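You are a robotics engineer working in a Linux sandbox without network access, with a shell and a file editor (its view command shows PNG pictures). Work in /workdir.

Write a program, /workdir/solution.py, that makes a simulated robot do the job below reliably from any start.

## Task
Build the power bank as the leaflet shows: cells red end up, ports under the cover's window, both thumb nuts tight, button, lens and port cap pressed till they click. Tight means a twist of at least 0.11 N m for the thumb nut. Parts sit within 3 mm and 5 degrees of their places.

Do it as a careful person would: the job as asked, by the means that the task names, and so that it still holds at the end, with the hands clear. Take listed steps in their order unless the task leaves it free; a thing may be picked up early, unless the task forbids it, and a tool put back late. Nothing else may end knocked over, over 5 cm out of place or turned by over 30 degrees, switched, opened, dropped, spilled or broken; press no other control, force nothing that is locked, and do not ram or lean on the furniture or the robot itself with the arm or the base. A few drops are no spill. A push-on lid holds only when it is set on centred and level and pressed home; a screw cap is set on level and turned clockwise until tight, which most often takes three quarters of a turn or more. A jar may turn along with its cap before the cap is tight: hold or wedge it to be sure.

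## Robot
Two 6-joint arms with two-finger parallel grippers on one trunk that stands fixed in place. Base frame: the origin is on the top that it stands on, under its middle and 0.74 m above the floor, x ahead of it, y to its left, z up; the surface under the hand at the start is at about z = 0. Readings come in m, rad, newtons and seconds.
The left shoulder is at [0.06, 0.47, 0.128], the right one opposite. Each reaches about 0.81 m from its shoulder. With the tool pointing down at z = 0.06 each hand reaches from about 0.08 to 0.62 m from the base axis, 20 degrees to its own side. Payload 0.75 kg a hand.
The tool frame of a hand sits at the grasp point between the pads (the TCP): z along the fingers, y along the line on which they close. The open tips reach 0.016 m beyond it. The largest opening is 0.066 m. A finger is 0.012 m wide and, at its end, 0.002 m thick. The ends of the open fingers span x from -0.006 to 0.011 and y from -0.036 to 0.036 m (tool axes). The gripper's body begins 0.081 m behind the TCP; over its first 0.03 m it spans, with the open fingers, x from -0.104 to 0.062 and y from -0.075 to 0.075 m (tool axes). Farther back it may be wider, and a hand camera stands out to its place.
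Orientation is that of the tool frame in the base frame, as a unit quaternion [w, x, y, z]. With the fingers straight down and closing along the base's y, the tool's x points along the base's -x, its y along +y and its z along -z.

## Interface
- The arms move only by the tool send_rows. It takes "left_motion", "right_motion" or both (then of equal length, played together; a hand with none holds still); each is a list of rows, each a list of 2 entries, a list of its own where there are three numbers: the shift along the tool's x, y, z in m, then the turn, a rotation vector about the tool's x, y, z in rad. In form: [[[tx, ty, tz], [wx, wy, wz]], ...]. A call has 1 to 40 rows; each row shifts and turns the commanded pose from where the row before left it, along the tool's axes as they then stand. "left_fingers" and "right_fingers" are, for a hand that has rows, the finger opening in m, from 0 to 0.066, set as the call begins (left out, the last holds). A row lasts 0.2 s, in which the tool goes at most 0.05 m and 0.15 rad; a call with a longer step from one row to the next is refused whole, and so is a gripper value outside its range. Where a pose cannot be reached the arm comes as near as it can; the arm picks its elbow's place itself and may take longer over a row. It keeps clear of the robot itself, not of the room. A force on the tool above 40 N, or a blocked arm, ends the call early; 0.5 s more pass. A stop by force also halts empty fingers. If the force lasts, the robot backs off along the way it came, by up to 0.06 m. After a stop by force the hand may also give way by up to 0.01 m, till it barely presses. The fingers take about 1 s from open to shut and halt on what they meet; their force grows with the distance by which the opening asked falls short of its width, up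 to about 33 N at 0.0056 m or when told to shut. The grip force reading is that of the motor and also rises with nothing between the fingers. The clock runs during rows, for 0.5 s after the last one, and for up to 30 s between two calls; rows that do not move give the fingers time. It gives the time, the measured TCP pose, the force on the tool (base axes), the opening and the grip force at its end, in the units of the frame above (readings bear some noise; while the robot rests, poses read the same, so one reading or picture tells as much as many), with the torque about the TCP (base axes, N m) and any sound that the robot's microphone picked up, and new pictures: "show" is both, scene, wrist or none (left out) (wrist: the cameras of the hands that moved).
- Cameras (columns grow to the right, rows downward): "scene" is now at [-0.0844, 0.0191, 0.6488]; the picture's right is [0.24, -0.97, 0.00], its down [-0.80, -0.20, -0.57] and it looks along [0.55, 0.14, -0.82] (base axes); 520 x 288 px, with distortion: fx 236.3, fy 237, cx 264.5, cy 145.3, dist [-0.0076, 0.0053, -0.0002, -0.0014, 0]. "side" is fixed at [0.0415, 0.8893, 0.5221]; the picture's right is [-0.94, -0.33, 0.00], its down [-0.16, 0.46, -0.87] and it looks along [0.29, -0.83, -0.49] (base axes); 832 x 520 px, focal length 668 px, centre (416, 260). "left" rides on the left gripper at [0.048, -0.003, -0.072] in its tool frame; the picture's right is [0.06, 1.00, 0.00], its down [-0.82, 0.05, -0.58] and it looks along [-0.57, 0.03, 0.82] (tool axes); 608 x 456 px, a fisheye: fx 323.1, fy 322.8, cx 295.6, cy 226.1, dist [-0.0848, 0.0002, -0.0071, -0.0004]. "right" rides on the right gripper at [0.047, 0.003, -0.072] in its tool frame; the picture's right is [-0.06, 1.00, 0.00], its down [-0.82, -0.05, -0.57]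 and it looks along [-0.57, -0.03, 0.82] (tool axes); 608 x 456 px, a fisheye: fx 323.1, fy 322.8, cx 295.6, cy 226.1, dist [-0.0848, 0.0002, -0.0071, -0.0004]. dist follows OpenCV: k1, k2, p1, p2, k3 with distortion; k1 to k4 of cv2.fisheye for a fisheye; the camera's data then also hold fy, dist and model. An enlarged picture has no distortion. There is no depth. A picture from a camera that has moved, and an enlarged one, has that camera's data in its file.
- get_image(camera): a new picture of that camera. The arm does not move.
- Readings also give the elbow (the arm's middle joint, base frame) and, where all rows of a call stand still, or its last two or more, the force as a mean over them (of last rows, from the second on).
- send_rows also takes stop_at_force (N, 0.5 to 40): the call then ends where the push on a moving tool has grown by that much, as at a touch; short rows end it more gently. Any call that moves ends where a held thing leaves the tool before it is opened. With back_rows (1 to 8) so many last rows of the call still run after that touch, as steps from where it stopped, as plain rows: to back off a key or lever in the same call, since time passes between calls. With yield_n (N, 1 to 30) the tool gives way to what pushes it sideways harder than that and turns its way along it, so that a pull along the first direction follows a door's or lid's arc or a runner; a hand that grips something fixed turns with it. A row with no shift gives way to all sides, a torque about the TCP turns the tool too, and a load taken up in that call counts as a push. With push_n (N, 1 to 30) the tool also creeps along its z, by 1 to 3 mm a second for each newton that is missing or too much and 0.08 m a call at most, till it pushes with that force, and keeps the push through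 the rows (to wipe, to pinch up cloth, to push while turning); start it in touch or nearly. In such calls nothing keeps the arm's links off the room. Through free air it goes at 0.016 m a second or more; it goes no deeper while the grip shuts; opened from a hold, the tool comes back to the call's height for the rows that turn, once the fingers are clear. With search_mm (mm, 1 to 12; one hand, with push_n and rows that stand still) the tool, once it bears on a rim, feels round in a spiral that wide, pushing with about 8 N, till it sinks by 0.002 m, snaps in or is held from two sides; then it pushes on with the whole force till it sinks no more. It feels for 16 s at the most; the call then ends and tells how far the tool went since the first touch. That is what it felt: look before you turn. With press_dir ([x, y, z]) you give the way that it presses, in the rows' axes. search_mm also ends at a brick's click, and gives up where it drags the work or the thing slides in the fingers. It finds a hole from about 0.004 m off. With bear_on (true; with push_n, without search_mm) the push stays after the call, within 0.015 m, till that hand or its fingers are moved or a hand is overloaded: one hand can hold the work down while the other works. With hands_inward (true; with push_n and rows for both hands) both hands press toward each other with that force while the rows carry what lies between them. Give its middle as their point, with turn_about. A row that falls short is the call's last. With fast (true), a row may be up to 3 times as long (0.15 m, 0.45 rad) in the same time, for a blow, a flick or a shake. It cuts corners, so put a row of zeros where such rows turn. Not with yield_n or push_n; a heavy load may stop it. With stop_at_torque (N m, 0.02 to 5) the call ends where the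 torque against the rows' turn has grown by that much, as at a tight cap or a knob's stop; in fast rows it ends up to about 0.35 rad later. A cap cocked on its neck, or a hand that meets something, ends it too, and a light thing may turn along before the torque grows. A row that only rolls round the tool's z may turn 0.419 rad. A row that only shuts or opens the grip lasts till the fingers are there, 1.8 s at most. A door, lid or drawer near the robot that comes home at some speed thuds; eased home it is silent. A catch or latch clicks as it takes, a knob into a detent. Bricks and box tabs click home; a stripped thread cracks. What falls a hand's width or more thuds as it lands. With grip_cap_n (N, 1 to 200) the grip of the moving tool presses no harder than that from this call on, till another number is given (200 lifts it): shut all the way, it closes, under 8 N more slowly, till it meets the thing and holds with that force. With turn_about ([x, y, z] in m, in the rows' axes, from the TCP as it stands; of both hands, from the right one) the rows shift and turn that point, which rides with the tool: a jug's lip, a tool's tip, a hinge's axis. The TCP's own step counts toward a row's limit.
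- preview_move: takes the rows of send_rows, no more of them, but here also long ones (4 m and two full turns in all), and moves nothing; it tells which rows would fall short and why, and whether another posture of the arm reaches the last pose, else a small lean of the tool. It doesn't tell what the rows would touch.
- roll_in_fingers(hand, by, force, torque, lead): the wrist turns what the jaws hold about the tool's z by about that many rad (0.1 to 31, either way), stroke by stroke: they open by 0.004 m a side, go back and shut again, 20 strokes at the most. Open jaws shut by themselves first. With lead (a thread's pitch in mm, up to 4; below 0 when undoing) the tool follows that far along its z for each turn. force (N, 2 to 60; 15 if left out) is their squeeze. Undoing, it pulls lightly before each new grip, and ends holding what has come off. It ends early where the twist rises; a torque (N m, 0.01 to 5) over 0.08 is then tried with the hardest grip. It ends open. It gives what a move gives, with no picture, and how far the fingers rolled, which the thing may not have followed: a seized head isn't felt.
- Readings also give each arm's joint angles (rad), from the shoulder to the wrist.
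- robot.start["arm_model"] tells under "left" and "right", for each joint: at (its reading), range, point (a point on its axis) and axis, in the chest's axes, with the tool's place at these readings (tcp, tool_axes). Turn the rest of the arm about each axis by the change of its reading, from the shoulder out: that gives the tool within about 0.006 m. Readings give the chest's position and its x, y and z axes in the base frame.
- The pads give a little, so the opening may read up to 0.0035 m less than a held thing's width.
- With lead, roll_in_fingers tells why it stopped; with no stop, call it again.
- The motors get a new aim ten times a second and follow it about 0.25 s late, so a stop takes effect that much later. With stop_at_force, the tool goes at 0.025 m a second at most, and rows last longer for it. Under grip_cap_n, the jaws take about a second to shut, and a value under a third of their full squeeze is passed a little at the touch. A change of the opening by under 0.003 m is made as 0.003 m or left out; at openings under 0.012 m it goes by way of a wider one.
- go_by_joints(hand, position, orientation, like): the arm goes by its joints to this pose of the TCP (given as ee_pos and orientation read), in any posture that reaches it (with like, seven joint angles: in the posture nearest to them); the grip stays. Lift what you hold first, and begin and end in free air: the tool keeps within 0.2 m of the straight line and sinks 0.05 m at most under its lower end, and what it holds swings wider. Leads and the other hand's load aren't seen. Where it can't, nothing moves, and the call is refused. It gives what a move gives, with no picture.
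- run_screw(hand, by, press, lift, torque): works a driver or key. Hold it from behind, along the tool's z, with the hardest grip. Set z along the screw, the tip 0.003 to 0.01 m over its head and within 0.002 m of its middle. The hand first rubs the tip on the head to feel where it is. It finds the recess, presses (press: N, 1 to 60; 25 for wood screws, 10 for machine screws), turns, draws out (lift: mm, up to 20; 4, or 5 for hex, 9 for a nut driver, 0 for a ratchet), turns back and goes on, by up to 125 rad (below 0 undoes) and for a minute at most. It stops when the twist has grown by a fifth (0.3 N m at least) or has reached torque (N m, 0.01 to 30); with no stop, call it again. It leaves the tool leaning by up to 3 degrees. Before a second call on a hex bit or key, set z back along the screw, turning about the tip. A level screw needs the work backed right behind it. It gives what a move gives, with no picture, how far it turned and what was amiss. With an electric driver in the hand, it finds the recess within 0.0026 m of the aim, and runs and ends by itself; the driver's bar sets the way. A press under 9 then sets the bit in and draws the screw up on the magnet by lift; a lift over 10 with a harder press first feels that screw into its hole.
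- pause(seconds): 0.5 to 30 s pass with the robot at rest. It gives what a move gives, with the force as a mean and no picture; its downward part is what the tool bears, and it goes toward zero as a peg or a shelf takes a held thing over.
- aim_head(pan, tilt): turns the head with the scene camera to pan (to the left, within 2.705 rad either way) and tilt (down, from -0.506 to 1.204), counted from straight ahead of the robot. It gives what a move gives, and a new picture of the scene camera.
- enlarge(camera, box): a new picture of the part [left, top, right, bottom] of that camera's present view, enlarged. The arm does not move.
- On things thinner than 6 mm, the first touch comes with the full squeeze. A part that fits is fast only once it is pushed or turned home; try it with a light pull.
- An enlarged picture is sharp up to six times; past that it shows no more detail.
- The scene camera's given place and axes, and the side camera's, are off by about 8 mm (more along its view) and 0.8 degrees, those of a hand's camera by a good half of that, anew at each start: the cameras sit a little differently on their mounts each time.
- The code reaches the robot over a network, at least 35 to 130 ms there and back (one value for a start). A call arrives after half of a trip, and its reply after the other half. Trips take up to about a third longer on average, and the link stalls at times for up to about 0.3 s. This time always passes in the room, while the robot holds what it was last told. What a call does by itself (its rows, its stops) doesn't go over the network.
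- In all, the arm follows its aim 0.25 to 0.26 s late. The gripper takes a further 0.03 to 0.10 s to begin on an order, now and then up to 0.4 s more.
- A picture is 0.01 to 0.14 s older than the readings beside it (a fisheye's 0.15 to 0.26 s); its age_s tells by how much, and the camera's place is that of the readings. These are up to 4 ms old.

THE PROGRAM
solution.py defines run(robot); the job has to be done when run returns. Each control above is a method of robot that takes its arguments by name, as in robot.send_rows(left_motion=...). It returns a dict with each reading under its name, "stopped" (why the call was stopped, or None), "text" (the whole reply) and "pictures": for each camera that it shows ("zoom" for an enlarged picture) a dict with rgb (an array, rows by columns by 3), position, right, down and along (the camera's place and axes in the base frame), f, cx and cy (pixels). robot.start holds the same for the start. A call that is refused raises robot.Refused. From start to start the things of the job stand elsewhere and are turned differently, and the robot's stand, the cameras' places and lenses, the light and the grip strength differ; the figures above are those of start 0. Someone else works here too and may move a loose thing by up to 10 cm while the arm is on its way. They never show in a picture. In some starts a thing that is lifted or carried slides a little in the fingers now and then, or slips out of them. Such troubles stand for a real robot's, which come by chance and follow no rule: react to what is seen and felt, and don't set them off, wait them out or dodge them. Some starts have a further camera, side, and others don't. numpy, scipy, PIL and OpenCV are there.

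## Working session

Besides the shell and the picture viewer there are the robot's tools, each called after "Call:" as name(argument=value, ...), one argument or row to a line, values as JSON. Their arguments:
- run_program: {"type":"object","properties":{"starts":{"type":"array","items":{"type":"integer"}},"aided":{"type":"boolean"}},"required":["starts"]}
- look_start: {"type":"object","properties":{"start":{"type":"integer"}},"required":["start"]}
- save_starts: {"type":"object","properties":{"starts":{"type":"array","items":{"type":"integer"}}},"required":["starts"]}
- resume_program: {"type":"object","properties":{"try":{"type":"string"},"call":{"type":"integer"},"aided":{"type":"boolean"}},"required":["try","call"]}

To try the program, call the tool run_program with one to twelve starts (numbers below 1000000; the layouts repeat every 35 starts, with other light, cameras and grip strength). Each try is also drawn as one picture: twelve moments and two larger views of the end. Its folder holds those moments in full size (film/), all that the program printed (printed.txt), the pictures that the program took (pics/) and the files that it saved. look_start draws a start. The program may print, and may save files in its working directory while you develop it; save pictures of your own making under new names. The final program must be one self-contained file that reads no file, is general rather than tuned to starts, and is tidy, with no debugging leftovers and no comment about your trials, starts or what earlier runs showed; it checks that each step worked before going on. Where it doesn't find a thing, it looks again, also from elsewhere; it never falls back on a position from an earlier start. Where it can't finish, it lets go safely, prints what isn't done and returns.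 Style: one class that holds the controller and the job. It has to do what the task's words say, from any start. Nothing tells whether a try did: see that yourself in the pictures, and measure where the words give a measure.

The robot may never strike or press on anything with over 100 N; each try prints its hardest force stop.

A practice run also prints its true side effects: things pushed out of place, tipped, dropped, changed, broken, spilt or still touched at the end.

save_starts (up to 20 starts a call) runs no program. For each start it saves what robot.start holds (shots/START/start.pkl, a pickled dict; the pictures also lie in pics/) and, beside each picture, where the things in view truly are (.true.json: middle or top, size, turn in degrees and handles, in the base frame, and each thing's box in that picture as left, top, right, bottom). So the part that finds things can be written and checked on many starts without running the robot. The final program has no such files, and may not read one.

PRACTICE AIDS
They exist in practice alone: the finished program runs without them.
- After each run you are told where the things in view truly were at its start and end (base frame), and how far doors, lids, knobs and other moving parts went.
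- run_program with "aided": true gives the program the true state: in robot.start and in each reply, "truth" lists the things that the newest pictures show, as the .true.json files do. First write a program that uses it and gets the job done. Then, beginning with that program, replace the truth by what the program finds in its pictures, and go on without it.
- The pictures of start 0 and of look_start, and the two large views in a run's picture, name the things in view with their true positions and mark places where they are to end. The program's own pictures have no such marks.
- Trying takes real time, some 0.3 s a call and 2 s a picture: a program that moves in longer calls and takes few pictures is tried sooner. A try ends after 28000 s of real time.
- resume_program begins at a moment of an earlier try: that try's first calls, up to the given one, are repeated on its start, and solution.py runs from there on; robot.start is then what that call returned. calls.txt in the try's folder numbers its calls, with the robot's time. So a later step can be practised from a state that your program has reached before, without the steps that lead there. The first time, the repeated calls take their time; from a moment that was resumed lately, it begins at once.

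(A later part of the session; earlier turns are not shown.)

```bash
cd /workdir; cat src/c_ctl.py
```

```text
# ---------------------------------------------------------------- the job

# An arm's calibration: joint offsets, the place and turn of its foot, those of its camera's mount.
CALIBRATION_SPREAD = np.r_[[0.008] * 3, [0.04] * 3, [0.012, 0.012, 0.005], [0.008, 0.008, 0.015],
                           [0.004] * 3, [0.008] * 3]
VIEW_NOISE = np.r_[[0.13 * MM] * 3, [0.0005] * 3]
TRAVEL = 0.19                                     # a tool height above everything on the mat
# Tool poses that show each hand camera the mat: the place, then yaw, lean and tip in degrees.
CALIBRATION_POSES = {
    "left": (((0.31, 0.14, 0.21), 0, -12, 0), ((0.29, 0.15, 0.19), -45, 0, 0), ((0.308, 0.17, 0.17), -90, 0, 0),
             ((0.29, 0.20, 0.18), -90, 25, 0), ((0.30, 0.06, 0.17), -90, 5, 0), ((0.308, 0.10, 0.18), -90, -25, 0),
             ((0.22, 0.14, 0.18), -90, 0, 25), ((0.37, 0.16, 0.18), -90, 0, -25), ((0.30, 0.28, 0.18), -90, -8, 0),
             ((0.308, 0.18, 0.18), 60, -8, 0), ((0.33, 0.27, 0.21), 0, -15, 0)),
    "right": (((0.30, -0.05, 0.20), 0, -12, 0), ((0.26, -0.07, 0.17), 45, 0, 0), ((0.26, -0.11, 0.16), 90, 15, 0),
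              ((0.26, -0.03, 0.16), 90, -15, 0), ((0.32, -0.06, 0.16), 90, 0, 22), ((0.19, -0.05, 0.16), 70, 0, -22),
              ((0.22, -0.05, 0.14), 10, 10, 0))}
# Rounds of looks over the table: the arm, the tool's place, its yaw and its leans.
SWEEPS = ([("left", (0.32, y, 0.2), 0, (-24, -4, 16)) for y in (0.48, 0.29, 0.09)]
          + [("right", (0.32, -0.12, 0.2), 0, (-24, -4, 16))],
          [("left", (x, y, 0.21), -90, (-20, 15))
           for x, y in ((0.39, 0.2), (0.39, 0.45), (0.22, 0.5), (0.19, 0.25), (0.27, 0.05))]
          + [("right", (x, -0.12, 0.2), 90, (-20, 15)) for x in (0.2, 0.38)])
OVERVIEWS = (((-0.005, 0, 0.16), 0, 24), ((0, 0.01, 0.17), -90, 5))      # of the stack: from the base plate, yaw, lean
PARK = (0.33, 0.42, 0.24)                         # from the robot's base, to the arm's own side
# Offsets at which a part is lowered again if it does not go in.
SEEK = np.array([(0, 0), (0, 0), (1, 0), (-1, 0), (0, 1), (0, -1)]) * 1.2 * MM
# How a part may have slid in the fingers, and by how many degrees it may have swung.
SLIDES = MM * np.array([(0, 0, -3), (0, 0, -6), (0, 0, -9), (3, 0, -2), (-3, 0, -2),
                        (0, 3, -2), (0, -3, -2), (0, 0, 3)])
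SWINGS = (4, 9, 15, 21, 27, 33, 39, 45)
SHAKE = np.outer((11, -9, 7, -5, 3, 0), (0, 0, 0, 1, 1, 1)) / 1000                 # leaves the wrist amid its friction
STIRS = (0.01, 0.018, 0.026)                      # rad, by which the wrist circles a part that rests on its guide
STROKE = (2.7, -2.3)                              # the last joint's angles between which it turns a nut
STIFFNESS = 260                                   # N m/rad, of shoulder and elbow
PUSHES = ((14, 21, 27, 32, 42), (21, 32, 50), (26, 55))      # N, for the first, second and third try
CASE_SQUEEZE = 15                                 # N, across its thin walls
TIGHT = 0.11                                      # N m
ROOMY = 1 * MM                                    # the rating of a grip that is good enough
LEVEL = 8 * DEG                                   # the tilt up to which a part stays as it is put down
NEXT_TO = 0.13                                    # how near a part may be to be in the way of another
GAPE, RELEASE = 5 * MM, 3 * MM                    # how far each finger stands off a part before and after a grip


class Unfinished(Exception):
    """A step that could not be done."""


class Mishap(Exception):
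    """Something went wrong that another try can put right."""


class PowerBankBuilder:
    """Calibrates the arms, then fetches and fits the parts in the leaflet's order."""

    def __init__(self, robot):
        self.robot = robot
        self.left, self.right = self.arms = [
            SimpleNamespace(name=name, side=side, foot=np.eye(4), mount=None, calibration=np.zeros(18), sightings=[],
                            q=None, aim=None, way=np.zeros(6), trim=np.zeros((2, 6)), adrift=False, unanchored=0,
                            rested=True, width=OPEN, plan=None, held=None, grip_width=0.0, barred=[])
            for name, side in (("left", 1), ("right", -1))]
        self.parts, self.fitted, self.base, self.clicks = [], [], frame(BASE), 0
        self.read(robot.start)
        for arm in self.arms:
            arm.mount = inverse(forward(arm.side, arm.q)) @ given_pose(self.picture(arm.name))
            self.lose_aim(arm)

    # ---- readings and moves

    def read(self, reply):
        """Takes in a reply. The joint angles are refined by the finer reading of the tool's pose."""
        for arm in self.arms:
            q = np.delete(reply[arm.name + "_joint angles"], 2)
            told = frame(reply[arm.name + "_ee_pos"])
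            told[:3, :3] = Rotation.from_quat(np.roll(reply[arm.name + "_orientation"], -1)).as_matrix()
            pose, slope = slopes(lambda joints: forward(arm.side, joints), q)
            weighted = slope.T * np.r_[[1e8] * 3, [1e6] * 3]
            arm.q = q + np.linalg.solve(weighted @ slope + 2e6 * np.eye(6), weighted @ gap(pose, told))
            arm.width = reply[arm.name + "_grip_width"]
        self.clicks += any(word in str(reply.get("heard")) for word in ("snap", "click"))
        return reply

    def tool(self, arm, q=None, calibration=None):
        """The tool's true pose on the mat."""
        c = arm.calibration if calibration is None else calibration
        return frame(c[6:9], c[9:12]) @ arm.foot @ forward(arm.side, (arm.q if q is None else q) + c[:6])

    def mount(self, arm, calibration=None):
        """The camera's true pose on the tool."""
        c = arm.calibration if calibration is None else calibration
        return frame(c[12:15], c[15:]) @ arm.mount

    def joints(self, arm, pose):
        """The joint readings at which the tool truly has this pose."""
        c = arm.calibration
        return joints_for(arm.side, inverse(frame(c[6:9], c[9:12]) @ arm.foot) @ pose) - c[:6]

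    def reaches(self, arm, pose):
        """Whether the joints allow a pose, with the elbow well bent and the arm clear of the trunk."""
        q = self.joints(arm, pose)
        wrist, *hand = carried(inverse(arm.foot) @ pose, [(0, 0, -HAND), (-0.1, 0, -0.1), (0.06, 0, -0.1)])
        from_trunk = np.hypot(*np.r_[hand, np.linspace(wrist, SHOULDER * (1, arm.side, 1), 12)].T[:2])
        within_limits = np.all(q > JOINT_LOW) and np.all(q < JOINT_HIGH)
        return bool(within_limits and q[2] + arm.calibration[2] > 0.4 and from_trunk.min() > 0.105)

    def send(self, arm, aims, fingers=None, **options):
        """Runs the arm through these joint aims, one row each."""
        rows, pose = [], forward(arm.side, arm.aim)
        for aim in aims:
            target = forward(arm.side, aim)
            change = step(pose, target)
            turn = 0.41 if np.abs(change[:5]).max() < 1e-9 else 0.145
            count = int(max(np.linalg.norm(change[:3]) / 0.048, np.linalg.norm(change[3:]) / turn)) + 1
            stops = [between(pose, target, part / count) for part in range(count + 1)]
            rows += [step(a, b).round(9).reshape(2, 3).tolist() for a, b in zip(stops, stops[1:])]
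            pose, arm.aim = target, aim
        if fingers is not None:
            options[arm.name + "_fingers"] = float(np.clip(fingers, 0, OPEN))
        arm.rested, arm.unanchored = False, arm.unanchored + 1
        for first in range(0, len(rows), 40):
            reply = self.read(self.robot.send_rows(**{arm.name + "_motion": rows[first:first + 40]}, **options))
            if reply["stopped"] or "out of reach" in reply["text"]:
                self.lose_aim(arm)
                break
        if arm.held is not None and (arm.width < 0.5 * arm.grip_width or "left the tool" in str(reply["stopped"])):
            arm.held = None
            raise Mishap("it slipped out of the fingers")
        return reply

    def lose_aim(self, arm):
        """After a move that the robot steered itself, its aim is known only to be near the tool."""
        arm.aim, arm.way, arm.adrift = arm.q.copy(), np.zeros(6), True

    def lag(self, arm, q):
        """How far the aim has to lead the joints: by their friction and load, and by what earlier moves missed."""
        return friction_lag(arm.side, q, arm.way) + arm.trim[0] + arm.way * arm.trim[1]

    def follow(self, arm, path, free=True, **options):
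        """Runs the arm through these joint angles, aiming ahead of them by what friction holds back."""
        aims, last = [], arm.q
        for q in path:
            moved = np.abs(q - last) > 0.0015
            arm.way = np.where(moved, np.sign(q - last), arm.way)
            last = np.where(moved, q, last)
            aims.append(q + self.lag(arm, q))
        moved = np.abs(path[-1] - arm.q) > 0.01
        reply = self.send(arm, aims, **options)
        if free and not arm.adrift and not reply["stopped"]:
            arm.trim += np.array([np.ones(6), arm.way]) * moved * np.clip(path[-1] - arm.q, -0.006, 0.006) * 0.08
        return reply

    def move(self, arm, *poses, pace=0.04, **options):
        """Moves the tool in straight lines through the poses, by pace a row, and eases into the last."""
        path, start = [], self.tool(arm)
        for pose in poses:
            change = gap(start, pose)
            swing = np.abs(self.joints(arm, pose) - self.joints(arm, start)).max()
            count = int(max(np.linalg.norm(change[:3]) / pace, max(swing, np.linalg.norm(change[3:])) / 0.13)) + 1
            parts = np.arange(1, count + 1) / count
            if pose is poses[-1] and np.linalg.norm(change[:3]) / count > 0.012:
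                parts = np.r_[parts[:-1], 1 - 0.3 / count, 1]
            path += [self.joints(arm, self.blend(arm, start, pose, part)) for part in parts]
            start = pose
        return self.follow(arm, path, **options)

    def blend(self, arm, start, end, part):
        """A pose on the way; the wrist turns the way round that its joints allow."""
        first, last = self.joints(arm, start), self.joints(arm, end)
        if np.abs(last - first)[3:].max() < 0.5:
            return between(start, end, part)
        pose = self.tool(arm, first + part * (last - first))
        pose[:3, 3] = start[:3, 3] + part * (end[:3, 3] - start[:3, 3])
        return self.within_reach(arm, pose)

    def anchor(self, arm):
        """In free air, makes the robot's aim a known one again; it creeps a little with every call."""
        aim = arm.q + self.lag(arm, arm.q)
        pose = forward(arm.side, aim)
        try:
            self.read(self.robot.go_by_joints(
                hand=arm.name, position=pose[:3, 3].tolist(), like=np.insert(arm.q, 2, 0).tolist(),
                orientation=np.roll(Rotation.from_matrix(pose[:3, :3]).as_quat(), 1).tolist()))
            arm.aim, arm.adrift, arm.unanchored = aim, False, 0
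        except self.robot.Refused:
            pass

    # ---- pictures

    def picture(self, camera, box=None):
        if box is None:
            return self.robot.get_image(camera=camera)["pictures"][camera]
        return self.robot.enlarge(camera=camera, box=[int(side) for side in box])["pictures"]["zoom"]

    def look(self, arm, box=None):
        """A view of the hand's camera once the arm is at rest, with the fingers masked out."""
        if not arm.rested:
            self.read(self.robot.pause(seconds=0.5))
            arm.rested = True
        mount = self.mount(arm)
        holding = arm.held is not None
        fingers = [carried(inverse(mount), corners) for corners in finger_points(arm.width + holding * 1.5 * MM)]
        view = make_view(self.picture(arm.name, box), self.tool(arm) @ mount, fingers)
        view.any_step = 0.5 * holding
        return view

    def close_look(self, arm, wide, points):
        """An enlarged view of the points."""
        spots = pixels(wide, points)
        size = np.array(wide.clear.shape[::-1])
        side = np.clip(np.ptp(spots, axis=0).max() + 24, 104, size[1])
        corner = np.clip((spots.min(0) + spots.max(0) - side) / 2, 0, size - side)
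        view = self.look(arm, np.r_[corner, corner + side])
        view.centre += 0.5 * view.focal / wide.focal
        return view

    # ---- calibration

    def find_mat(self):
        """Places the mat roughly from the head camera, by its blue and its orange plate."""
        picture = self.picture("scene")
        view, grain, low = make_view(picture, given_pose(picture)), 4 * MM, np.array([-0.05, -0.6])
        colours, shown = mosaic([view], grid(low, (0.75, 0.9), grain, MAT_TOP))
        red, green, blue = np.moveaxis(colours / (colours.sum(2, keepdims=True) + 30), 2, 0)
        evidence = np.where(blue - np.maximum(green, red + 0.06) > 0.04, 1.0, -0.6 * (colours.sum(2) > 170)) * shown
        size = np.round((MAT_HIGH - MAT_LOW) / grain).astype(int)
        best = (0, None)
        for yaw in np.arange(-20, 21, 2) * DEG:
            template = np.zeros(size + 50, np.float32)
            corners = carried(frame(turn=(0, 0, yaw)), [(x, y, 0) for x, y in ((1, 1), (1, -1), (-1, -1), (-1, 1))]
                              * np.r_[size / 2, 0])[:, :2] + (size + 49) / 2
            cv2.fillConvexPoly(template, np.round(corners[:, ::-1]).astype(np.int32), 1)
            score = cv2.matchTemplate(evidence.astype(np.float32), template, cv2.TM_CCORR) / template.sum()
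            if score.max() > best[0]:
                middle = low + (np.array(np.unravel_index(score.argmax(), score.shape)) + (size + 49) / 2) * grain
                best = score.max(), frame((*middle, 0), (0, 0, yaw)) @ frame((*(MAT_LOW + MAT_HIGH) / -2, 0))
        if best[0] < 0.15:
            return False
        guesses = [fit([view], mat_edges, pose, (0.02, 0.02, 0.001, 0.002, 0.002, 0.05), 8 * MM)
                   for pose in scan(view, mat_edges, [best[1]], 0.03)]
        mat = max(guesses, key=lambda guess: guess.share).pose
        for arm in self.arms:
            arm.foot = inverse(frame((*mat[:2, 3], 0), (0, 0, yaw_of(mat))))
        return True

    def solve_calibration(self, arm):
        """Fits the arm's calibration to all its sightings of the mat and gives its covariance."""
        for _ in range(2):
            information = np.diag(CALIBRATION_SPREAD ** -2)
            pull = -information @ arm.calibration
            for q, camera, weight in arm.sightings:
                pose, slope = slopes(lambda c: self.tool(arm, q, c) @ self.mount(arm, c), arm.calibration)
                miss = gap(pose, camera)
                weight = weight / (1 + miss @ weight @ miss / 30) if len(arm.sightings) > 3 else weight
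                information += slope.T @ weight @ slope
                pull += slope.T @ weight @ miss
            arm.calibration = arm.calibration + np.linalg.solve(information, pull)
        return np.linalg.inv(information)

    def sight_mat(self, arm, covariance):
        """Measures the camera's pose against the mat and adds it to the arm's sightings, if the fit is good."""
        view = self.look(arm)
        slope = slopes(lambda c: self.tool(arm, None, c) @ self.mount(arm, c), arm.calibration)[1]
        spread = np.sqrt(np.diag(slope @ covariance @ slope.T)) + VIEW_NOISE
        doubt = 2 * (spread[:3].max() + 0.25 * spread[3:].max())
        pivot = frame((*view.pose[:2, 3], 0))
        starts = [pivot]

        def model(eye):
            return placed(inverse(pivot), mat_edges(eye + pivot[:3, 3]))

        if doubt > 5 * MM:
            turns = [pivot @ frame(turn=(0, 0, yaw)) for yaw in np.array((0, -1.2, 1.2)) * spread[5]]
            starts = scan(view, model, turns, min(doubt, 0.045), 6)
        fits = [fit([view], model, start, (0.02,) * 3 + (0.06,) * 3, min(doubt + 2 * MM, 7 * MM)) for start in starts]
        found = max(fits, key=lambda guess: guess.share * guess.count, default=None)
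        if found is None or found.share < 0.5:
            return False
        camera = pivot @ inverse(found.pose) @ view.pose
        lever = np.eye(6)
        lever[:3, 3:] = np.cross(camera[:3, 3] - pivot[:3, 3], np.eye(3))
        scatter = lever @ np.linalg.inv(found.information + np.eye(6)) @ lever.T + np.diag(VIEW_NOISE ** 2)
        arm.sightings.append((arm.q, camera, np.linalg.inv(scatter)))
        return True

    def within_reach(self, arm, pose):
        """The pose, drawn toward the shoulder as far as needed."""
        toward = carried(arm.foot, SHOULDER * (1, arm.side, 1))[:2] - pose[:2, 3]
        for part in np.arange(0, 0.5, 0.01):
            if self.reaches(arm, shifted(pose, *(toward * part))):
                break
        return shifted(pose, *(toward * part))

    def park(self, arm):
        """Takes the hand up and to its own side."""
        pose = arm.foot @ tool_pose(np.multiply(PARK, (1, arm.side, 1)), 0)
        if np.linalg.norm(gap(self.tool(arm), pose)[:2]) > 0.05:
            self.hop(arm, pose)

    def column(self, arm, pose, height):
        """Poses that rise from a pose to a height, as straight up as the arm's reach allows."""
        rise = height - pose[2, 3]
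        count = int(rise / 0.05) + 1 if rise > 0.01 else 0
        poses = [self.within_reach(arm, shifted(pose, z=rise * (index + 1) / count)) for index in range(count)]
        return poses[-1:] if count and np.allclose(poses[-1][:2, 3], pose[:2, 3]) else poses

    def hop(self, arm, pose, height=TRAVEL, **options):
        """Goes to a pose by way of a safe height."""
        if arm.adrift or arm.unanchored > 25:
            rise = self.column(arm, self.tool(arm), height)
            if rise:
                self.move(arm, *rise)
            self.anchor(arm)
        up, down = self.column(arm, self.tool(arm), height), self.column(arm, pose, height)[::-1]
        return self.move(arm, *up, *down, pose, **options)

    def travel(self, arm, pose, height=TRAVEL, **options):
        """The same, with the other arm out of the way."""
        self.park(self.left if arm is self.right else self.right)
        return self.hop(arm, pose, height, **options)

    def calibrate(self, arm):
        """Shows the camera the mat from all sides."""
        covariance = np.diag(CALIBRATION_SPREAD ** 2)
        for place, *angles in CALIBRATION_POSES[arm.name] * 2:
            if len(arm.sightings) == len(CALIBRATION_POSES[arm.name]):
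                break
            self.travel(arm, self.within_reach(arm, tool_pose(place, *np.radians(angles))), height=0.14)
            if self.sight_mat(arm, covariance):
                covariance = self.solve_calibration(arm)
        if len(arm.sightings) < 5:
            raise Unfinished(f"the {arm.name} hand's camera does not find the mat")
```

```bash
cd /workdir; cat src/d_find.py src/e_plan.py
```

```text
    # ---- finding the parts

    def obstacles(self, near=None, without=()):
        """Points on all that stands on the table, or on what is near a pose."""
        points = np.vstack([FIXTURES] + [carried(arm.foot, ARM_FOOT + SHOULDER * (1, arm.side, 0)) for arm in self.arms]
                           + [carried(part.pose, part.kind.skin) for part in self.parts + self.fitted
                              if not any(part is other for other in without)])
        return points if near is None else points[np.linalg.norm(points[:, :2] - near[:2, 3], axis=1) < 0.16]

    def missing(self, kind):
        """How many parts of a kind are still to be found."""
        return sum(stage.kind is kind for stage in STAGES) - sum(part.kind is kind for part in self.parts + self.fitted)

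    def sweep(self, looks):
        """The views of one round of looks."""
        views = []
        for name, place, yaw, leans in looks:
            arm = getattr(self, name)
            for lean in leans:
                self.travel(arm, self.within_reach(arm, tool_pose(place, yaw * DEG, lean * DEG)), fingers=OPEN)
                views.append(self.look(arm))
        return views

    def survey(self, sweeps):
        """Finds the loose parts afresh. What is found is masked out before smaller things are sought."""
        views = [view for looks in sweeps for view in self.sweep(looks)]
        floor = grid((0.08, -0.28), (0.53, 0.61), 1.5 * MM)
        floor[..., 2] = floor_under(floor)
        conceal(views, carried(self.base, skin(rectangle(0.03, 0.062), 0, 0)))
        for part in self.fitted:
            conceal(views, carried(part.pose, part.kind.skin))
        known, self.parts = [part for part in self.parts if part.sure], []
        for kind, rests, hue, closely in SOUGHT:
            for pose in candidates(views, kind, rests, hue, floor, self.missing(kind)):
                if self.missing(kind) and not any(same_place(part, kind, pose, 0.01) for part in self.parts):
                    if closely:
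                        unmoved = [part for part in known if part.kind is kind and same_place(part, kind, pose, 0.003)]
                        part = unmoved[0] if unmoved else self.examine(kind, pose)
                    else:
                        spread = (0.003, 0.003, 0.004, 0.02, 0.02, 0.05)
                        part = loose_part(kind, fit(views, kind.edges, pose, spread, 2.5 * MM))
                    if part and self.missing(part.kind):
                        self.parts.append(part)
                        conceal(views, carried(part.pose, part.kind.skin))
        self.note("survey", "; ".join("%s %.0f %.0f %.0f y%.0f t%.0f" % (p.kind.name, *1000 * middle_of(p.kind, p.pose), yaw_of(p.pose) / DEG, tilt_of(p.pose) / DEG) for p in self.parts))

    def viewpoints(self, middle, headings):
        """Rated poses of either hand that show its camera a place, with nothing in between."""
        points = self.obstacles(frame(middle))
        others = points[np.linalg.norm(points - middle, axis=1) > 0.016]
        others = others[others[:, 2] > middle[2] + 0.008]
        for arm in self.arms:
            for heading in headings:
                for distance in (0.18, 0.24):
                    pose = tool_pose((0, 0, 0), heading, -4 * DEG)
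                    sight = (pose @ arm.mount)[:3, :3] @ (0, 0.12, 1)
                    pose[:3, 3] = middle - distance * sight - (pose @ arm.mount)[:3, 3]
                    room = self.room(arm, pose, OPEN, 0, points)
                    clear = np.linalg.norm(np.cross(others - middle, sight), axis=1).min(initial=0.014)
                    if room > 2 * MM:
                        rating = room + clear - 0.02 * distance
                        yield SimpleNamespace(arm=arm, pose=pose, heading=heading, rating=rating)

    def examine(self, kind, pose):
        """Looks at a small or fallen part closely from two sides, and gives it as it truly lies, if it is there."""
        middle, views = middle_of(kind, pose), []
        first = np.arctan2(pose[1, 2], pose[0, 2])
        options = list(self.viewpoints(middle, first + np.arange(0, 2 * np.pi, np.pi / 4)))
        pairs = [(a.rating + b.rating + 0.002 * abs(np.cos(a.heading - first)), a, b) for a in options for b in options
                 if a.arm is b.arm and 1 < (a.heading - b.heading) % (2 * np.pi) < 2.5]
        bounds = middle + (kind.half[1] + kind.height / 2) * AROUND
        for option in max(pairs, key=lambda pair: pair[0], default=())[1:]:
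            self.travel(option.arm, option.pose, fingers=OPEN)
            views.append(self.close_look(option.arm, self.look(option.arm), bounds))
        return identify(views, kind, pose, self.note) if views else None

    # ---- planning the grips

    def room(self, arm, pose, width, gape, obstacles):
        """Rates a pose of the hand by the room that it has, and by how easy it is for the arm."""
        if pose[2, 2] > -0.4 or not self.reaches(arm, pose) or not self.reaches(arm, shifted(pose, z=0.04)):
            return -1.0
        if any(np.all(np.abs(gap(pose, other)) < np.repeat((8 * MM, 6 * DEG), 3)) for other in arm.barred):
            return -1.0
        widest = min(width + 2 * gape, OPEN)
        corners = carried(pose, np.vstack([*finger_points(widest), HAND_CORNERS]))
        q = self.joints(arm, pose) + arm.calibration[:6]
        room = min(3 * (corners[:, 2] - floor_under(corners)).min(), before_leaflet(corners).min(), 0.03 * (q[2] - 0.7),
                   0.5 * foot_clearance(arm.side, q - arm.calibration[:6], widest))
        room = hand_distance(carried(inverse(pose), obstacles), width, widest).min(initial=room)
        strain = 0.3 * abs(q[5]) + abs(q[3]) + 3 * max(0.7 - q[4], 0) + 3 * min(np.arccos(-pose[2, 2]), 0.5)
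        return min(room, 0.004 + 0.1 * min(room, 0.012)) - 0.0005 * strain

    def best_turn(self, arm, kind, pose, grip, gape, obstacles):
        """Of the poses that look like this one, that in which the grip has most room, and its rating."""
        level = [each for each in pose @ kind.alike if abs(each[2, 0]) < 0.12 or not kind.round]
        return max(((self.room(arm, each @ grip.pose, grip.width, gape, obstacles), each) for each in level),
                   key=lambda entry: entry[0], default=(-1.0, pose))

    def endings(self, part, arms, grips, goals):
        """For each arm and grip, the best of the rated goals at which to let the part go."""
        goals = sorted(goals, key=lambda goal: -goal[0])
        goals = [(worth, pose, self.obstacles(pose, [part])) for worth, pose in goals]
        endings = []
        for arm in arms:
            for grip in grips:
                ending = SimpleNamespace(arm=arm, part=part, grip=grip, rating=-0.02, end=None, stage=None)
                for worth, pose, obstacles in goals:
                    if worth > ending.rating:
                        room, end = self.best_turn(arm, part.kind, pose, grip, RELEASE, obstacles)
                        room -= 1.2 * MM * (floor_under(pose[:3, 3]) == 0)
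                        if min(room, worth) > ending.rating:
                            ending.rating, ending.end = min(room, worth), end
                endings.append(ending)
        return [ending for ending in endings if ending.end is not None]

    def best_plan(self, part, pose, endings, without=()):
        """The best of the endings for a part that is taken up at this pose."""
        obstacles, best = self.obstacles(pose, [part, *without]), SimpleNamespace(rating=-1.0)
        for ending in sorted(endings, key=lambda ending: -ending.rating):
            if ending.rating + 0.6 * MM - ending.grip.cost > best.rating:
                room, start = self.best_turn(ending.arm, part.kind, pose, ending.grip, GAPE, obstacles)
                rating = min(room, ending.rating) + 0.1 * max(room, ending.rating) - ending.grip.cost
                if rating > best.rating:
                    best = SimpleNamespace(**{**vars(ending), "rating": rating, "start": start})
        return best

    def free_spots(self, part, shunned=None):
        """Places where a part can stand well clear of all else, the mat's first, and not next to a shunned part."""
        places = grid((0.13, -0.11), (0.45, 0.56), 0.01).reshape(-1, 3)
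        if shunned:
            away = np.linalg.norm((places - middle_of(shunned.kind, shunned.pose))[:, :2], axis=1)
            places = places[away > NEXT_TO + 0.005]
        places[:, 2] = floor_under(places)
        clear = KDTree(np.vstack([self.obstacles(without=[part]), LETTERING])[:, :2]).query(places[:, :2])[0]
        size = np.linalg.norm(part.kind.half) if not part.kind.round else max(part.kind.half[0], part.kind.height / 2)
        clear[np.all(np.abs(places - BASE)[:, :2] < (0.04, 0.072), axis=1)] = 0
        worth = np.minimum(clear - size, 0.04) + 3 * places[:, 2] - 0.02 * np.linalg.norm(places - BASE, axis=1)
        spots = []
        for index in np.argsort(-worth):
            if clear[index] > size + 6 * MM and all(np.linalg.norm(places[index] - spot) > 0.055 for spot in spots):
                spots.append(places[index])
        return spots[:22]

    def seatings(self, part, stage):
        """The endings at a stage's seat. The best one counts as roomy, since no other seat will do."""
        grips = [SCREWING] if part.kind is NUT else [grip for grip in part.kind.grips if grip.width == part.kind.width]
        endings = self.endings(part, [self.left], grips, [(1.0, shifted(self.base @ stage.seat, z=stage.drop))])
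        bonus = max([4 * MM - max(ending.rating for ending in endings), 0]) if endings else 0
        for ending in endings:
            ending.stage, ending.rating = stage, ending.rating + bonus
        return endings

    def routes(self, part, stage, shunned=None):
        """Gives the endings of ever longer ways to the seat: straight there, by way of a free spot where the part
        is stood up, and by way of one more spot where it can be taken better."""
        kind, upright = part.kind, tilt_of(part.pose) < 20 * DEG
        endings = self.seatings(part, stage)
        yield endings
        spots = self.free_spots(part, shunned)
        if upright or not kind.round:
            stands = [shifted(resting(kind, yaw), *spot) for spot in spots for yaw in range(0, 360 // kind.turns, 30)]
            goals = [(self.best_plan(part, pose, endings).rating, pose) for pose in stands]
            yield self.endings(part, self.arms, WALL_GRIPS if kind is CASE and not upright else kind.grips, goals)
            if kind in FLAT and tilt_of(part.pose) > LEVEL:
                slant, grips = aslant(kind, part.pose)
                yield self.endings(part, self.arms, grips, [(worth, pose @ slant) for worth, pose in goals])
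            return
        worths = [self.best_plan(part, shifted(resting(kind, 0), *spot), endings).rating for spot in spots]
        stands = standing(kind) if kind is CELL else toppled(kind, 14)
        goals = [(worth, shifted(stand, *spot)) for worth, spot in zip(worths, spots) for stand in stands]
        endings = self.endings(part, self.arms, turning_grips(kind, (30, 40, 50, 58)), goals)
        yield endings
        lying = [shifted(rest, *spot) for spot in spots for rest in toppled(kind)]
        endings = sorted(endings, key=lambda ending: -ending.rating)[:12]
        goals = [(self.best_plan(part, pose, endings).rating, pose) for pose in lying]
        grips = turning_grips(kind, (45, 60, 75, 82, 90, 98, 105, 120, 135, 148), anywhere=True)
        yield self.endings(part, self.arms, grips, goals)

    def plan(self, stage):
        """The next move toward a stage: of a part of its kind, or of one that is in the way."""
        parts = [part for part in self.parts if part.kind is stage.kind]
        parts = [part for part in parts if same_place(part, stage.kind, self.base @ stage.seat, 0.02)] or parts
        best = SimpleNamespace(rating=-1.0)
        for level in zip_longest(*(self.routes(part, stage) for part in parts), fillvalue=[]):
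            plans = [self.best_plan(part, part.pose, endings) for part, endings in zip(parts, level)]
            self.note("  level", [round(1000 * plan.rating, 1) for plan in plans])
            best = max([best] + plans, key=lambda plan: plan.rating)
            if best.rating > ROOMY:
                return best
        clearing = self.clearing(parts[0])
        if clearing.rating > max(best.rating, 0):
            return clearing
        if best.rating < -5 * MM:
            raise Mishap("there is no room for the fingers")
        return best

    def refuge(self, arm):
        """Where to leave the held part: where it was, or in the open if it is a cell, which might not stay up."""
        part, hold = arm.plan.part, SimpleNamespace(pose=inverse(arm.held), width=arm.plan.grip.width)
        if part.kind is not CELL:
            return arm.plan.start
        rests = [(0.005, rest) for rest in standing(CELL)] + [(0.001, rest) for rest in toppled(CELL)]
        goals = [(worth, shifted(rest, *spot)) for spot in self.free_spots(part) for worth, rest in rests]
        return next((ending.end for ending in self.endings(part, [arm], [hold], goals)), arm.plan.start)

    def clearing(self, part):
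        """A move that takes away the neighbour which is most in the way of a part."""
        grips = part.kind.grips if tilt_of(part.pose) < 20 * DEG else turning_grips(part.kind, (90,), anywhere=True)
        anywhere = [SimpleNamespace(arm=arm, grip=grip, rating=0.01) for arm in self.arms for grip in grips]
        near = [other for other in self.parts if other is not part and same_place(other, part.kind, part.pose, NEXT_TO)]
        gains = [self.best_plan(part, part.pose, anywhere, [other]).rating for other in near]
        if max(gains, default=-1) < self.best_plan(part, part.pose, anywhere).rating + 0.3 * MM:
            return SimpleNamespace(rating=-1.0)
        other = near[np.argmax(gains)]
        routes = list(self.routes(other, next(stage for stage in STAGES if stage.kind is other.kind), part))
        return self.best_plan(other, other.pose, routes[-1])
```

```bash
cd /workdir; cat src/f_hand.py
```

```text
    # ---- fine moves

    def line_up(self, arm, pose, point, above=0.0, length=0.0, tolerance=0.55 * MM):
        """Stops the tool so that the shoulder alone, in lowering it by above, brings its point onto that of the pose.

        The heavy joints stick and slip, so the wrist takes out what they miss. Length is how far
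        from the point a turn about the vertical matters. Tells whether the tool got near.
        """
        goal = self.joints(arm, pose)
        slope = slopes(lambda q: self.tool(arm, q) @ frame(point), goal)[1]
        slope *= np.array([1, 1, 1, 0.02, 0.02, length + 0.005])[:, None]
        lift = np.eye(6)[1] * above / slope[2, 1]
        self.follow(arm, [(arm.q + goal + lift) / 2] + [goal + lift] * 2)
        change = np.zeros(6)
        for attempt in range(8):
            self.nudge(arm, change, shake=True)
            off = arm.q - goal
            off[1] -= slope[2] @ off / slope[2, 1]
            miss = np.linalg.norm((slope @ off)[[0, 1, 5]])
            height = slope[2] @ (arm.q - goal) - above
            self.note("line", attempt, 1000 * (slope @ off)[[0, 1, 5]], round(1000 * height, 1))
            if miss < tolerance * (1 + 0.1 * attempt) and abs(height) < max(MM, min(0.4 * above, 4 * MM)):
                return True
            change, fine = np.zeros(6), [1, 3, 4, 5][:3 + (length > 0)]
            change[fine] = np.linalg.lstsq(slope[:, fine], slope @ (goal + lift - arm.q), rcond=None)[0]
            tilt = np.linalg.norm(slope[3:5] @ (goal + lift - arm.q - change)) / 0.02
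            change[1] *= abs(height) > max(0.7 * MM, min(0.3 * above, 3 * MM))
            if tilt > 0.018 + 0.004 * attempt:
                change = goal + lift - arm.q
        return miss < 2.5 * MM

    def nudge(self, arm, change, rows=2, shake=False):
        """Turns some joints a little and lets the others rest. One that creeps shows that the aim is off."""
        heavy, wrist = np.array([0, 1, 1, 0, 0, 0], bool), SHAKE[0] > 0
        turned = (np.abs(change) > 0.0007) | wrist
        start, before = arm.q, self.lag(arm, arm.q)
        arm.way = np.where(turned, np.sign(change), arm.way * ~heavy) * ~wrist
        aim = self.lag(arm, start) + np.where(heavy, start, arm.aim - before)
        offsets = SHAKE if shake else np.zeros((rows + 1, 6))
        progress = np.minimum(np.arange(1, len(offsets) + 1) / rows, 1)
        self.send(arm, aim + np.outer(progress, change * turned) + offsets)
        self.note("   nudge", 1000 * change, 1000 * (arm.q - start))
        crept = (arm.q - start) * (heavy & ~turned & shake)
        arm.aim = arm.aim + 1.5 * crept * (np.abs(crept) > 0.002)

    def lower(self, arm, depth):
        """Lowers the tool by the shoulder alone."""
        slope = slopes(lambda q: self.tool(arm, q), arm.q)[1]
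        self.nudge(arm, -np.eye(6)[1] * depth / slope[2, 1], 2 + int(depth / (4 * MM)))

    def stir(self, arm, radius):
        """Circles the tool by the wrist, out to a radius and back, while the shoulder keeps its push."""
        angles = np.linspace(0, 4 * np.pi, 17)
        spiral = radius * np.minimum(1.5 * np.sin(angles / 4), 1)[:, None] * np.c_[np.cos(angles), np.sin(angles)]
        self.send(arm, arm.aim + spiral[1:] @ np.eye(6)[3:5])

    def lift(self, arm, height, pace=0.008):
        self.move(arm, self.within_reach(arm, shifted(self.tool(arm), z=height)), pace=pace, free=False)

    def fingers(self, arm, opening, **options):
        return self.send(arm, [arm.aim], opening, **options)

    # ---- taking and leaving

    def pick(self, plan):
        """Measures the part once more, takes it and lifts it."""
        arm, part, kind, width = plan.arm, plan.part, plan.part.kind, plan.grip.width
        arm.plan, part.sure = plan, False
        by_wall = kind is CASE and tilt_of(plan.start) > 45 * DEG
        back = plan.start[:3, 2] if by_wall else UP
        self.travel(arm, shifted(plan.start @ plan.grip.pose, *0.03 * back), fingers=width + 2 * GAPE)
        wide, spread = self.look(arm), (0.004, 0.004, 0.0003, 0.004, 0.004, 0.08)
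        rough = fit([wide], kind.edges, plan.start, spread, 3 * MM)
        view = self.close_look(arm, wide, carried(rough.pose, kind.skin))
        found = fit([view], kind.edges, rough.pose, spread, 1 * MM)
        self.note("measure", kind.name, 1000 * gap(plan.start, found.pose), round(rough.share, 2), round(found.share, 2))
        self.fits.append((self.robot.n, kind.name, found.pose, view.pose))
        if found.share < 0.45:
            raise Mishap("it is no longer where it was seen")
        plan.start = part.pose = found.pose
        pose = part.pose @ plan.grip.pose
        if not self.line_up(arm, shifted(pose, *0.022 * by_wall * back), PAD, 0.018 * (not by_wall), tolerance=1 * MM):
            arm.barred.append(pose)
            raise Mishap("the hand does not get over it")
        if by_wall:
            self.move(arm, pose, pace=0.005)
        else:
            self.lower(arm, self.tool(arm)[2, 3] - pose[2, 3])
        self.note("at grip", 1000 * step(pose, self.tool(arm)))
        self.fingers(arm, 0, grip_cap_n=CASE_SQUEEZE if kind is CASE and not by_wall else 200)
        self.note("shut", arm.width, 1000 * step(pose, self.tool(arm)))
        if not width - 4 * MM < arm.width < width + 2 * MM:
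            raise Mishap("the fingers did not close on it")
        off = carried(inverse(self.tool(arm)) @ pose, PAD) - PAD
        arm.held, arm.grip_width = shifted(inverse(plan.grip.pose), off[0], 0, off[2]), arm.width
        self.lift(arm, 0.025)

    def measure_held(self, arm, wide):
        """Measures how the part lies in the fingers, in which it may have slid or swung."""
        kind, tool = arm.plan.part.kind, self.tool(arm)
        pose, spread = tool @ arm.held, (0.001, 0.001, 0.001, 0.02, 0.02, 0.02)
        points = carried(pose, kind.skin)
        view = self.close_look(arm, wide, np.vstack([points, points - 0.008 * UP]))
        start, best = pose, fit([wide, view], kind.edges, pose, spread, 1.5 * MM)
        swings = [tool @ frame(PAD, (0, way * angle * DEG, 0)) @ frame(-PAD) @ arm.held
                  for angle in SWINGS for way in (1, -1)]
        for guess in [shifted(pose, *slide) for slide in SLIDES] + swings:
            other = fit([wide, view], kind.edges, guess, spread, 2 * MM)
            if other.share > best.share + 0.06 and other.lead > best.lead:
                start, best = other.pose, other
        found = fit([view], kind.edges, start, spread, 1.5 * MM)
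        self.note("held", kind.name, 1000 * gap(pose, found.pose), round(found.share, 2), "from plan", 1000 * step(inverse(arm.plan.grip.pose), inverse(tool) @ found.pose))
        self.fits.append((self.robot.n, kind.name, found.pose, view.pose))
        if found.share > 0.45:
            arm.held = inverse(tool) @ found.pose
        return found.share > 0.45

    def safe_height(self, arm):
        """The tool's height at which the held part passes over the rods."""
        lowest = carried(self.tool(arm) @ arm.held, arm.plan.part.kind.skin)[:, 2].min()
        return max(ROD_TOP + 0.025 + self.tool(arm)[2, 3] - lowest, 0.17 + 0.05 * (self.tool(arm)[2, 2] > -0.9))

    def set_down(self, arm, place):
        """Leaves the held part at a place on the table."""
        self.travel(arm, shifted(place @ inverse(arm.held), z=0.025), self.safe_height(arm))
        self.measure_held(arm, self.look(arm))
        pose = place @ inverse(arm.held)
        if not self.line_up(arm, pose, arm.held[:3, 3], 0.016, tolerance=1.2 * MM):
            arm.barred.append(pose)
            raise Mishap("the hand does not get to a free place")
        self.lower(arm, self.tool(arm)[2, 3] - pose[2, 3] + 0.5 * MM)
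        self.note("set", 1000 * gap(place, self.tool(arm) @ arm.held), arm.force)
        self.release(arm)

    def release(self, arm):
        """Opens the fingers a little and lifts them off the part."""
        part = arm.plan.part
        part.pose, arm.held = settled(part.kind, self.tool(arm) @ arm.held), None
        self.fingers(arm, arm.plan.grip.width + 2 * RELEASE)
        self.lift(arm, 0.03, 0.012)
        arm.plan = None

    # ---- fitting

    def measure_stack(self, view, guide):
        """Takes the stack's pose from a guide, if that shows well; the stack has some play."""
        def model(eye):
            edges = guide(eye)
            for stage in STAGES[:len(self.fitted)]:
                if stage.kind in SNAPPING:
                    beside = np.linalg.norm(edges[:, :2] - stage.seat[:2, 3], axis=1) > stage.kind.half[0]
                    edges = np.vstack([edges[beside], placed(stage.seat, stage.kind.edges(eye - stage.seat[:3, 3]))])
            return edges

        for part in self.fitted:
            if part.kind is NUT:
                conceal([view], carried(part.pose, NUT.skin * 1.1))
        found = fit([view], model, self.base, (0.001, 0.001, 0.0001, 1e-4, 1e-4, 0.012), 2.5 * MM)
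        self.note("stack", 1000 * step(frame(BASE), found.pose), round(found.share, 2), found.count)
        self.fits.append((self.robot.n, ([s.guide for s in STAGES] + [guide]).index(guide), found.pose, view.pose))
        return found.pose if found.share > 0.65 and found.count > 15 else self.base

    def measure_guide(self, arm, guide, wide):
        """The same, from a close look past the held part."""
        edges = placed(self.base, guide(carried(inverse(self.base), wide.pose[:3, 3])))
        view = self.close_look(arm, wide, edges[:, :3])
        conceal([view], carried(self.tool(arm) @ arm.held, arm.plan.part.kind.skin * 1.05))
        return self.measure_stack(view, guide)

    def off_seat(self, arm, seat):
        """How far the held part is to the side of a seat, and how far above it."""
        off = gap(seat, self.tool(arm) @ arm.held)
        return np.hypot(*off[:2]), off[2]

    def overlook(self, arm, stage, seat):
        """The tool's pose over a seat from which the camera sees the guide beside the held part."""
        pose = shifted(seat, z=stage.entry + max(0.02, stage.crowd + 0.012)) @ inverse(arm.held)
        return shifted(pose, *(-pose[:2, 0] * stage.kind.half[0] * (stage.kind.round and stage.kind is not CELL)))

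    def aim_at(self, arm, stage, seat, aside):
        """Measures the held part and its guide, lines them up, and gives the seat's measured pose."""
        kind, wide = stage.kind, self.look(arm)
        if not self.measure_held(arm, wide):
            raise Mishap("it has shifted in the fingers")
        if stage.guide:
            seat = self.measure_guide(arm, stage.guide, wide) @ inverse(self.base) @ seat
        mouth, point = shifted(seat, *aside, stage.entry) @ inverse(arm.held), arm.held[:3, 3]
        if stage.crowd:
            self.line_up(arm, shifted(mouth, z=stage.crowd), point, 0.006, tolerance=1 * MM)
        self.line_up(arm, mouth, point, 0.005, kind.half[1] * (not kind.round))
        return seat

    def insert(self, arm, stage, planned):
        """Lowers the held part onto its seat."""
        clicks = self.clicks
        self.travel(arm, self.overlook(arm, stage, planned), self.safe_height(arm))
        for aside in SEEK:
            seat = self.aim_at(arm, stage, planned, aside)
            mouth, end = shifted(seat, z=stage.entry), shifted(seat, z=stage.drop)
            self.lower(arm, self.off_seat(arm, mouth)[1] + 0.007)
            self.note("in", 1000 * gap(mouth, self.tool(arm) @ arm.held), arm.force)
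            for radius in STIRS * (stage.kind is not CELL):      # a cell would swing in the fingers
                if self.off_seat(arm, mouth)[1] > -3.5 * MM and self.clicks == clicks:
                    self.stir(arm, radius)
                    self.note("stir", 1000 * gap(mouth, self.tool(arm) @ arm.held), arm.force)
            side, height = self.off_seat(arm, mouth)
            if self.clicks > clicks and stage.kind in SNAPPING:
                return
            if side < 3 * MM and height < -stage.bite:
                if self.off_seat(arm, end)[1] > 2.5 * MM:
                    self.move(arm, end @ inverse(arm.held), pace=0.006, free=False)
                self.note("down", 1000 * gap(end, self.tool(arm) @ arm.held), arm.force, arm.width)
                side, height = self.off_seat(arm, end)
                if side < 4 * MM and height < 3 * MM:
                    return
            self.note("JAM")
            self.lift(arm, 0.01 + stage.crowd - self.off_seat(arm, mouth)[1])
            self.move(arm, self.overlook(arm, stage, planned))
        raise Mishap("it does not go in")

    def roll(self, arm, angle, pace=0.14, **options):
        """Turns the last joint alone to an angle (a lower one is clockwise), and gives the twist that it then bears."""
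        count = int(abs(angle - arm.aim[5]) / pace) + 1
        reply = self.send(arm, np.linspace(arm.aim, np.r_[arm.aim[:5], angle], count + 1)[1:], **options)
        self.note("roll %.2f" % arm.q[5], 1000 * self.tool(arm)[:3, 3], arm.force, reply[arm.name + "_ft_torque"], arm.width)
        return reply[arm.name + "_ft_torque"][2], reply["stopped"]

    def screw(self, arm, seat):
        """Runs a nut down stroke by stroke, nips it up in small steps, and tells whether its twist showed it tight."""
        pose, idle, tight = shifted(seat, z=1 * MM) @ SCREWING.pose, [0.04], False
        pose = self.tool(arm, np.r_[self.joints(arm, pose)[:5], STROKE[0]])
        self.travel(arm, shifted(pose, z=0.03), height=0.16, fingers=NUT.width + 2 * RELEASE)
        self.line_up(arm, pose, PAD * UP, 0.018)
        self.lower(arm, self.tool(arm)[2, 3] - pose[2, 3])
        for _ in range(12):
            if np.linalg.norm(gap(pose, self.tool(arm))[:3]) > 1.5 * MM:
                self.line_up(arm, pose, PAD * UP, tolerance=0.9 * MM)
            self.nudge(arm, np.zeros(6))
            self.fingers(arm, 0, grip_cap_n=200)
            if abs(arm.width - NUT.width) > 3 * MM:
                break
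            twist, stopped = self.roll(arm, STROKE[1], stop_at_torque=0.08)
            if stopped:
                twists = [self.roll(arm, arm.aim[5] - 0.06)[0] for _ in range(3)]
                while len(twists) < 8 and np.mean(twists[-3:]) < np.median(idle) + 1.5 * TIGHT:
                    twists.append(self.roll(arm, arm.aim[5] - 0.06)[0])
                tight = np.mean(twists[-3:]) > np.median(idle) + TIGHT
                break
            idle.append(twist)
            self.fingers(arm, NUT.width + 2 * RELEASE)
            self.roll(arm, STROKE[0], pace=0.4)
        self.fingers(arm, NUT.width + 2 * RELEASE)
        self.lift(arm, 0.03, 0.012)
        return tight

    def press(self, arm, kind, place, pushes):
        """Presses on a part with the shut fingers, ever harder till it clicks."""
        tip, clicks = np.array([PAD[0], 0, 0.0165]), self.clicks
        pose = place @ grip(0.0, kind.height, 0, pad=tip).pose
        self.travel(arm, shifted(pose, z=0.025), height=0.16, fingers=0, grip_cap_n=200)
        self.line_up(arm, pose, tip, 0.008)
        self.lower(arm, self.tool(arm)[2, 3] - pose[2, 3] + 2 * MM)
        touching = arm.aim
        self.note("touch", 1000 * gap(pose, self.tool(arm)), arm.force)
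        yielding = -slopes(lambda q: self.tool(arm, q) @ frame(-HAND * UP), arm.q)[1][2] / STIFFNESS
        for force in pushes:
            if self.clicks == clicks and not arm.adrift:
                self.send(arm, np.linspace(arm.aim, touching + force * yielding, 3)[1:])
                self.note("push", force, 1000 * gap(pose, self.tool(arm)), arm.force)
        if not arm.adrift:
            self.send(arm, np.linspace(arm.aim, touching, 4)[1:])
        self.lift(arm, 0.03, 0.012)

    def inspect(self, stage):
        """Looks at the stack from above and gives the pose of the part that was put on, if it shows there."""
        arm, kind, spread = self.left, stage.kind, (0.001, 0.001, 0.002, 0.02, 0.02, 0.02)
        for place, yaw, lean in OVERVIEWS:
            self.travel(arm, tool_pose(BASE + place, yaw * DEG, lean * DEG), height=0.16, fingers=OPEN)
            bounds = carried(self.base, skin(rectangle(0.03, 0.06), 0.04, 0.11, 0.05))
            view, seat = self.close_look(arm, self.look(arm), bounds), self.base @ stage.seat
            fits = [fit([view], kind.edges, shifted(seat, z=height), spread, 2.5 * MM) for height in (0, 0.005, 0.01)]
            found = max(fits, key=lambda guess: guess.share)
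            self.fits.append((self.robot.n, kind.name, found.pose, view.pose))
            covered = any(part.kind is COVER for part in self.fitted) or kind is COVER
            view.any_step = 0.0 if covered else 0.5
            self.base = self.measure_stack(view, cover_guide if covered else rod_edges)
            self.note("inspect", kind.name, 1000 * gap(self.base @ stage.seat, found.pose), round(found.share, 2))
            if found.share > 0.5:
                return found.pose
        return None

    def secure(self, part, stage, clicks):
        """Tightens or presses a part that is put on, where it needs that, and tells whether it is then in its place."""
        arm, kind, tight = self.left, part.kind, False
        for attempt in range(4):
            pose = self.inspect(stage)
            seat = self.base @ stage.seat
            part.pose = seat if pose is None else pose
            off, upright = gap(seat, part.pose), shifted(seat, *gap(seat, part.pose)[:3])
            if np.hypot(*off[:2]) > 2.5 * MM or tilt_of(part.pose) > 4.5 * DEG:
                return False
            if kind is NUT and not tight:
                tight = attempt < 3 and self.screw(arm, shifted(seat, *off[:2]))
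            elif kind in SNAPPING and self.clicks == clicks:
                if attempt < 3:
                    self.press(arm, kind, upright, PUSHES[attempt])
            else:
                return off[2] < 3 * MM
        raise Unfinished(f"the {kind.name} does not " + ("get tight" if kind is NUT else "click"))

    # ---- the job

    def carry_out(self, plan):
        """Makes one planned move and tells whether it fitted the part."""
        arm, part, stage = plan.arm, plan.part, plan.stage
        self.note("PLAN", arm.name, part.kind.name, "fit" if stage else "shift", round(plan.rating * 1000, 1), "alpha %.0f" % (180 - tilt_of(plan.grip.pose) / DEG), 1000 * plan.start[:3, 3], 1000 * plan.end[:3, 3], "tilts %.0f %.0f" % (180 - tilt_of(plan.start @ plan.grip.pose) / DEG, 180 - tilt_of(plan.end @ plan.grip.pose) / DEG))
        level = tilt_of(part.pose) < LEVEL
        self.pick(plan)
        if stage is None:
            self.set_down(arm, plan.end)
            if not level:
                self.parts = [other for other in self.parts if other is not part]
                self.parts += filter(None, [self.examine(part.kind, part.pose)])
            return False
        clicks = self.clicks
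        self.insert(arm, stage, shifted(plan.end, z=-stage.drop))
        self.release(arm)
        if not self.secure(part, stage, clicks):
            self.note("JAM: not in place")
            return False
        self.parts = [other for other in self.parts if other is not part]
        self.fitted.append(part)
        return True

    def let_go(self):
        """Puts back what a hand still holds, and lifts the hand clear."""
        for arm in self.arms:
            for _ in range(2):
                if arm.held is not None:
                    with suppress(Mishap):
                        self.set_down(arm, self.refuge(arm))
            if arm.plan:
                arm.held = None
                self.fingers(arm, arm.plan.grip.width + 2 * GAPE)
                self.lift(arm, 0.03)
                arm.plan = None

    def complete(self, stage):
        """Does one step of the leaflet. After a mishap it looks for the parts again, then also from other sides."""
        mishaps = []
        for _ in range(12):
            try:
                if not any(part.kind is stage.kind for part in self.parts):
                    raise Mishap("it is not to be seen")
                if self.carry_out(self.plan(stage)):
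                    return
            except Mishap as mishap:
                self.note("MISHAP", mishap)
                print(f"{stage.kind.name}: {mishap}")
                mishaps.append(mishap)
                self.let_go()
                if len(mishaps) == 5:
                    break
                self.survey(SWEEPS[:len(mishaps)])
        raise Unfinished(f"{stage.kind.name}: {mishaps[-1] if mishaps else 'the hand cannot take it'}")

    def prepare(self):
        """Finds the mat, calibrates the arms on it and finds the parts."""
        for pan, tilt in ((0.25, 0.96), (0.5, 0.9), (0.0, 0.9)):
            self.read(self.robot.aim_head(pan=pan, tilt=tilt))
            if self.find_mat():
                break
            for arm in self.arms:
                self.park(arm)
        else:
            raise Unfinished("the kit's mat is not to be seen")
        for arm in self.arms[::-1]:
            self.calibrate(arm)
        self.survey(SWEEPS[:1])
        if any(self.missing(stage.kind) for stage in STAGES):
            self.survey(SWEEPS)

    def build(self):
        """Does the whole job, or as much of it as it can, and takes the hands clear."""
        try:
            self.prepare()
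            for stage in STAGES:
                self.complete(stage)
            print("The power bank is built.")
        except (Unfinished, Mishap, self.robot.Refused) as trouble:
            print(f"Stopped: {trouble}. Not fitted:", ", ".join(stage.kind.name for stage in STAGES[len(self.fitted):]))
            self.let_go()
        for arm in self.arms:
            self.park(arm)


def run(robot):
    PowerBankBuilder(robot).build()
```

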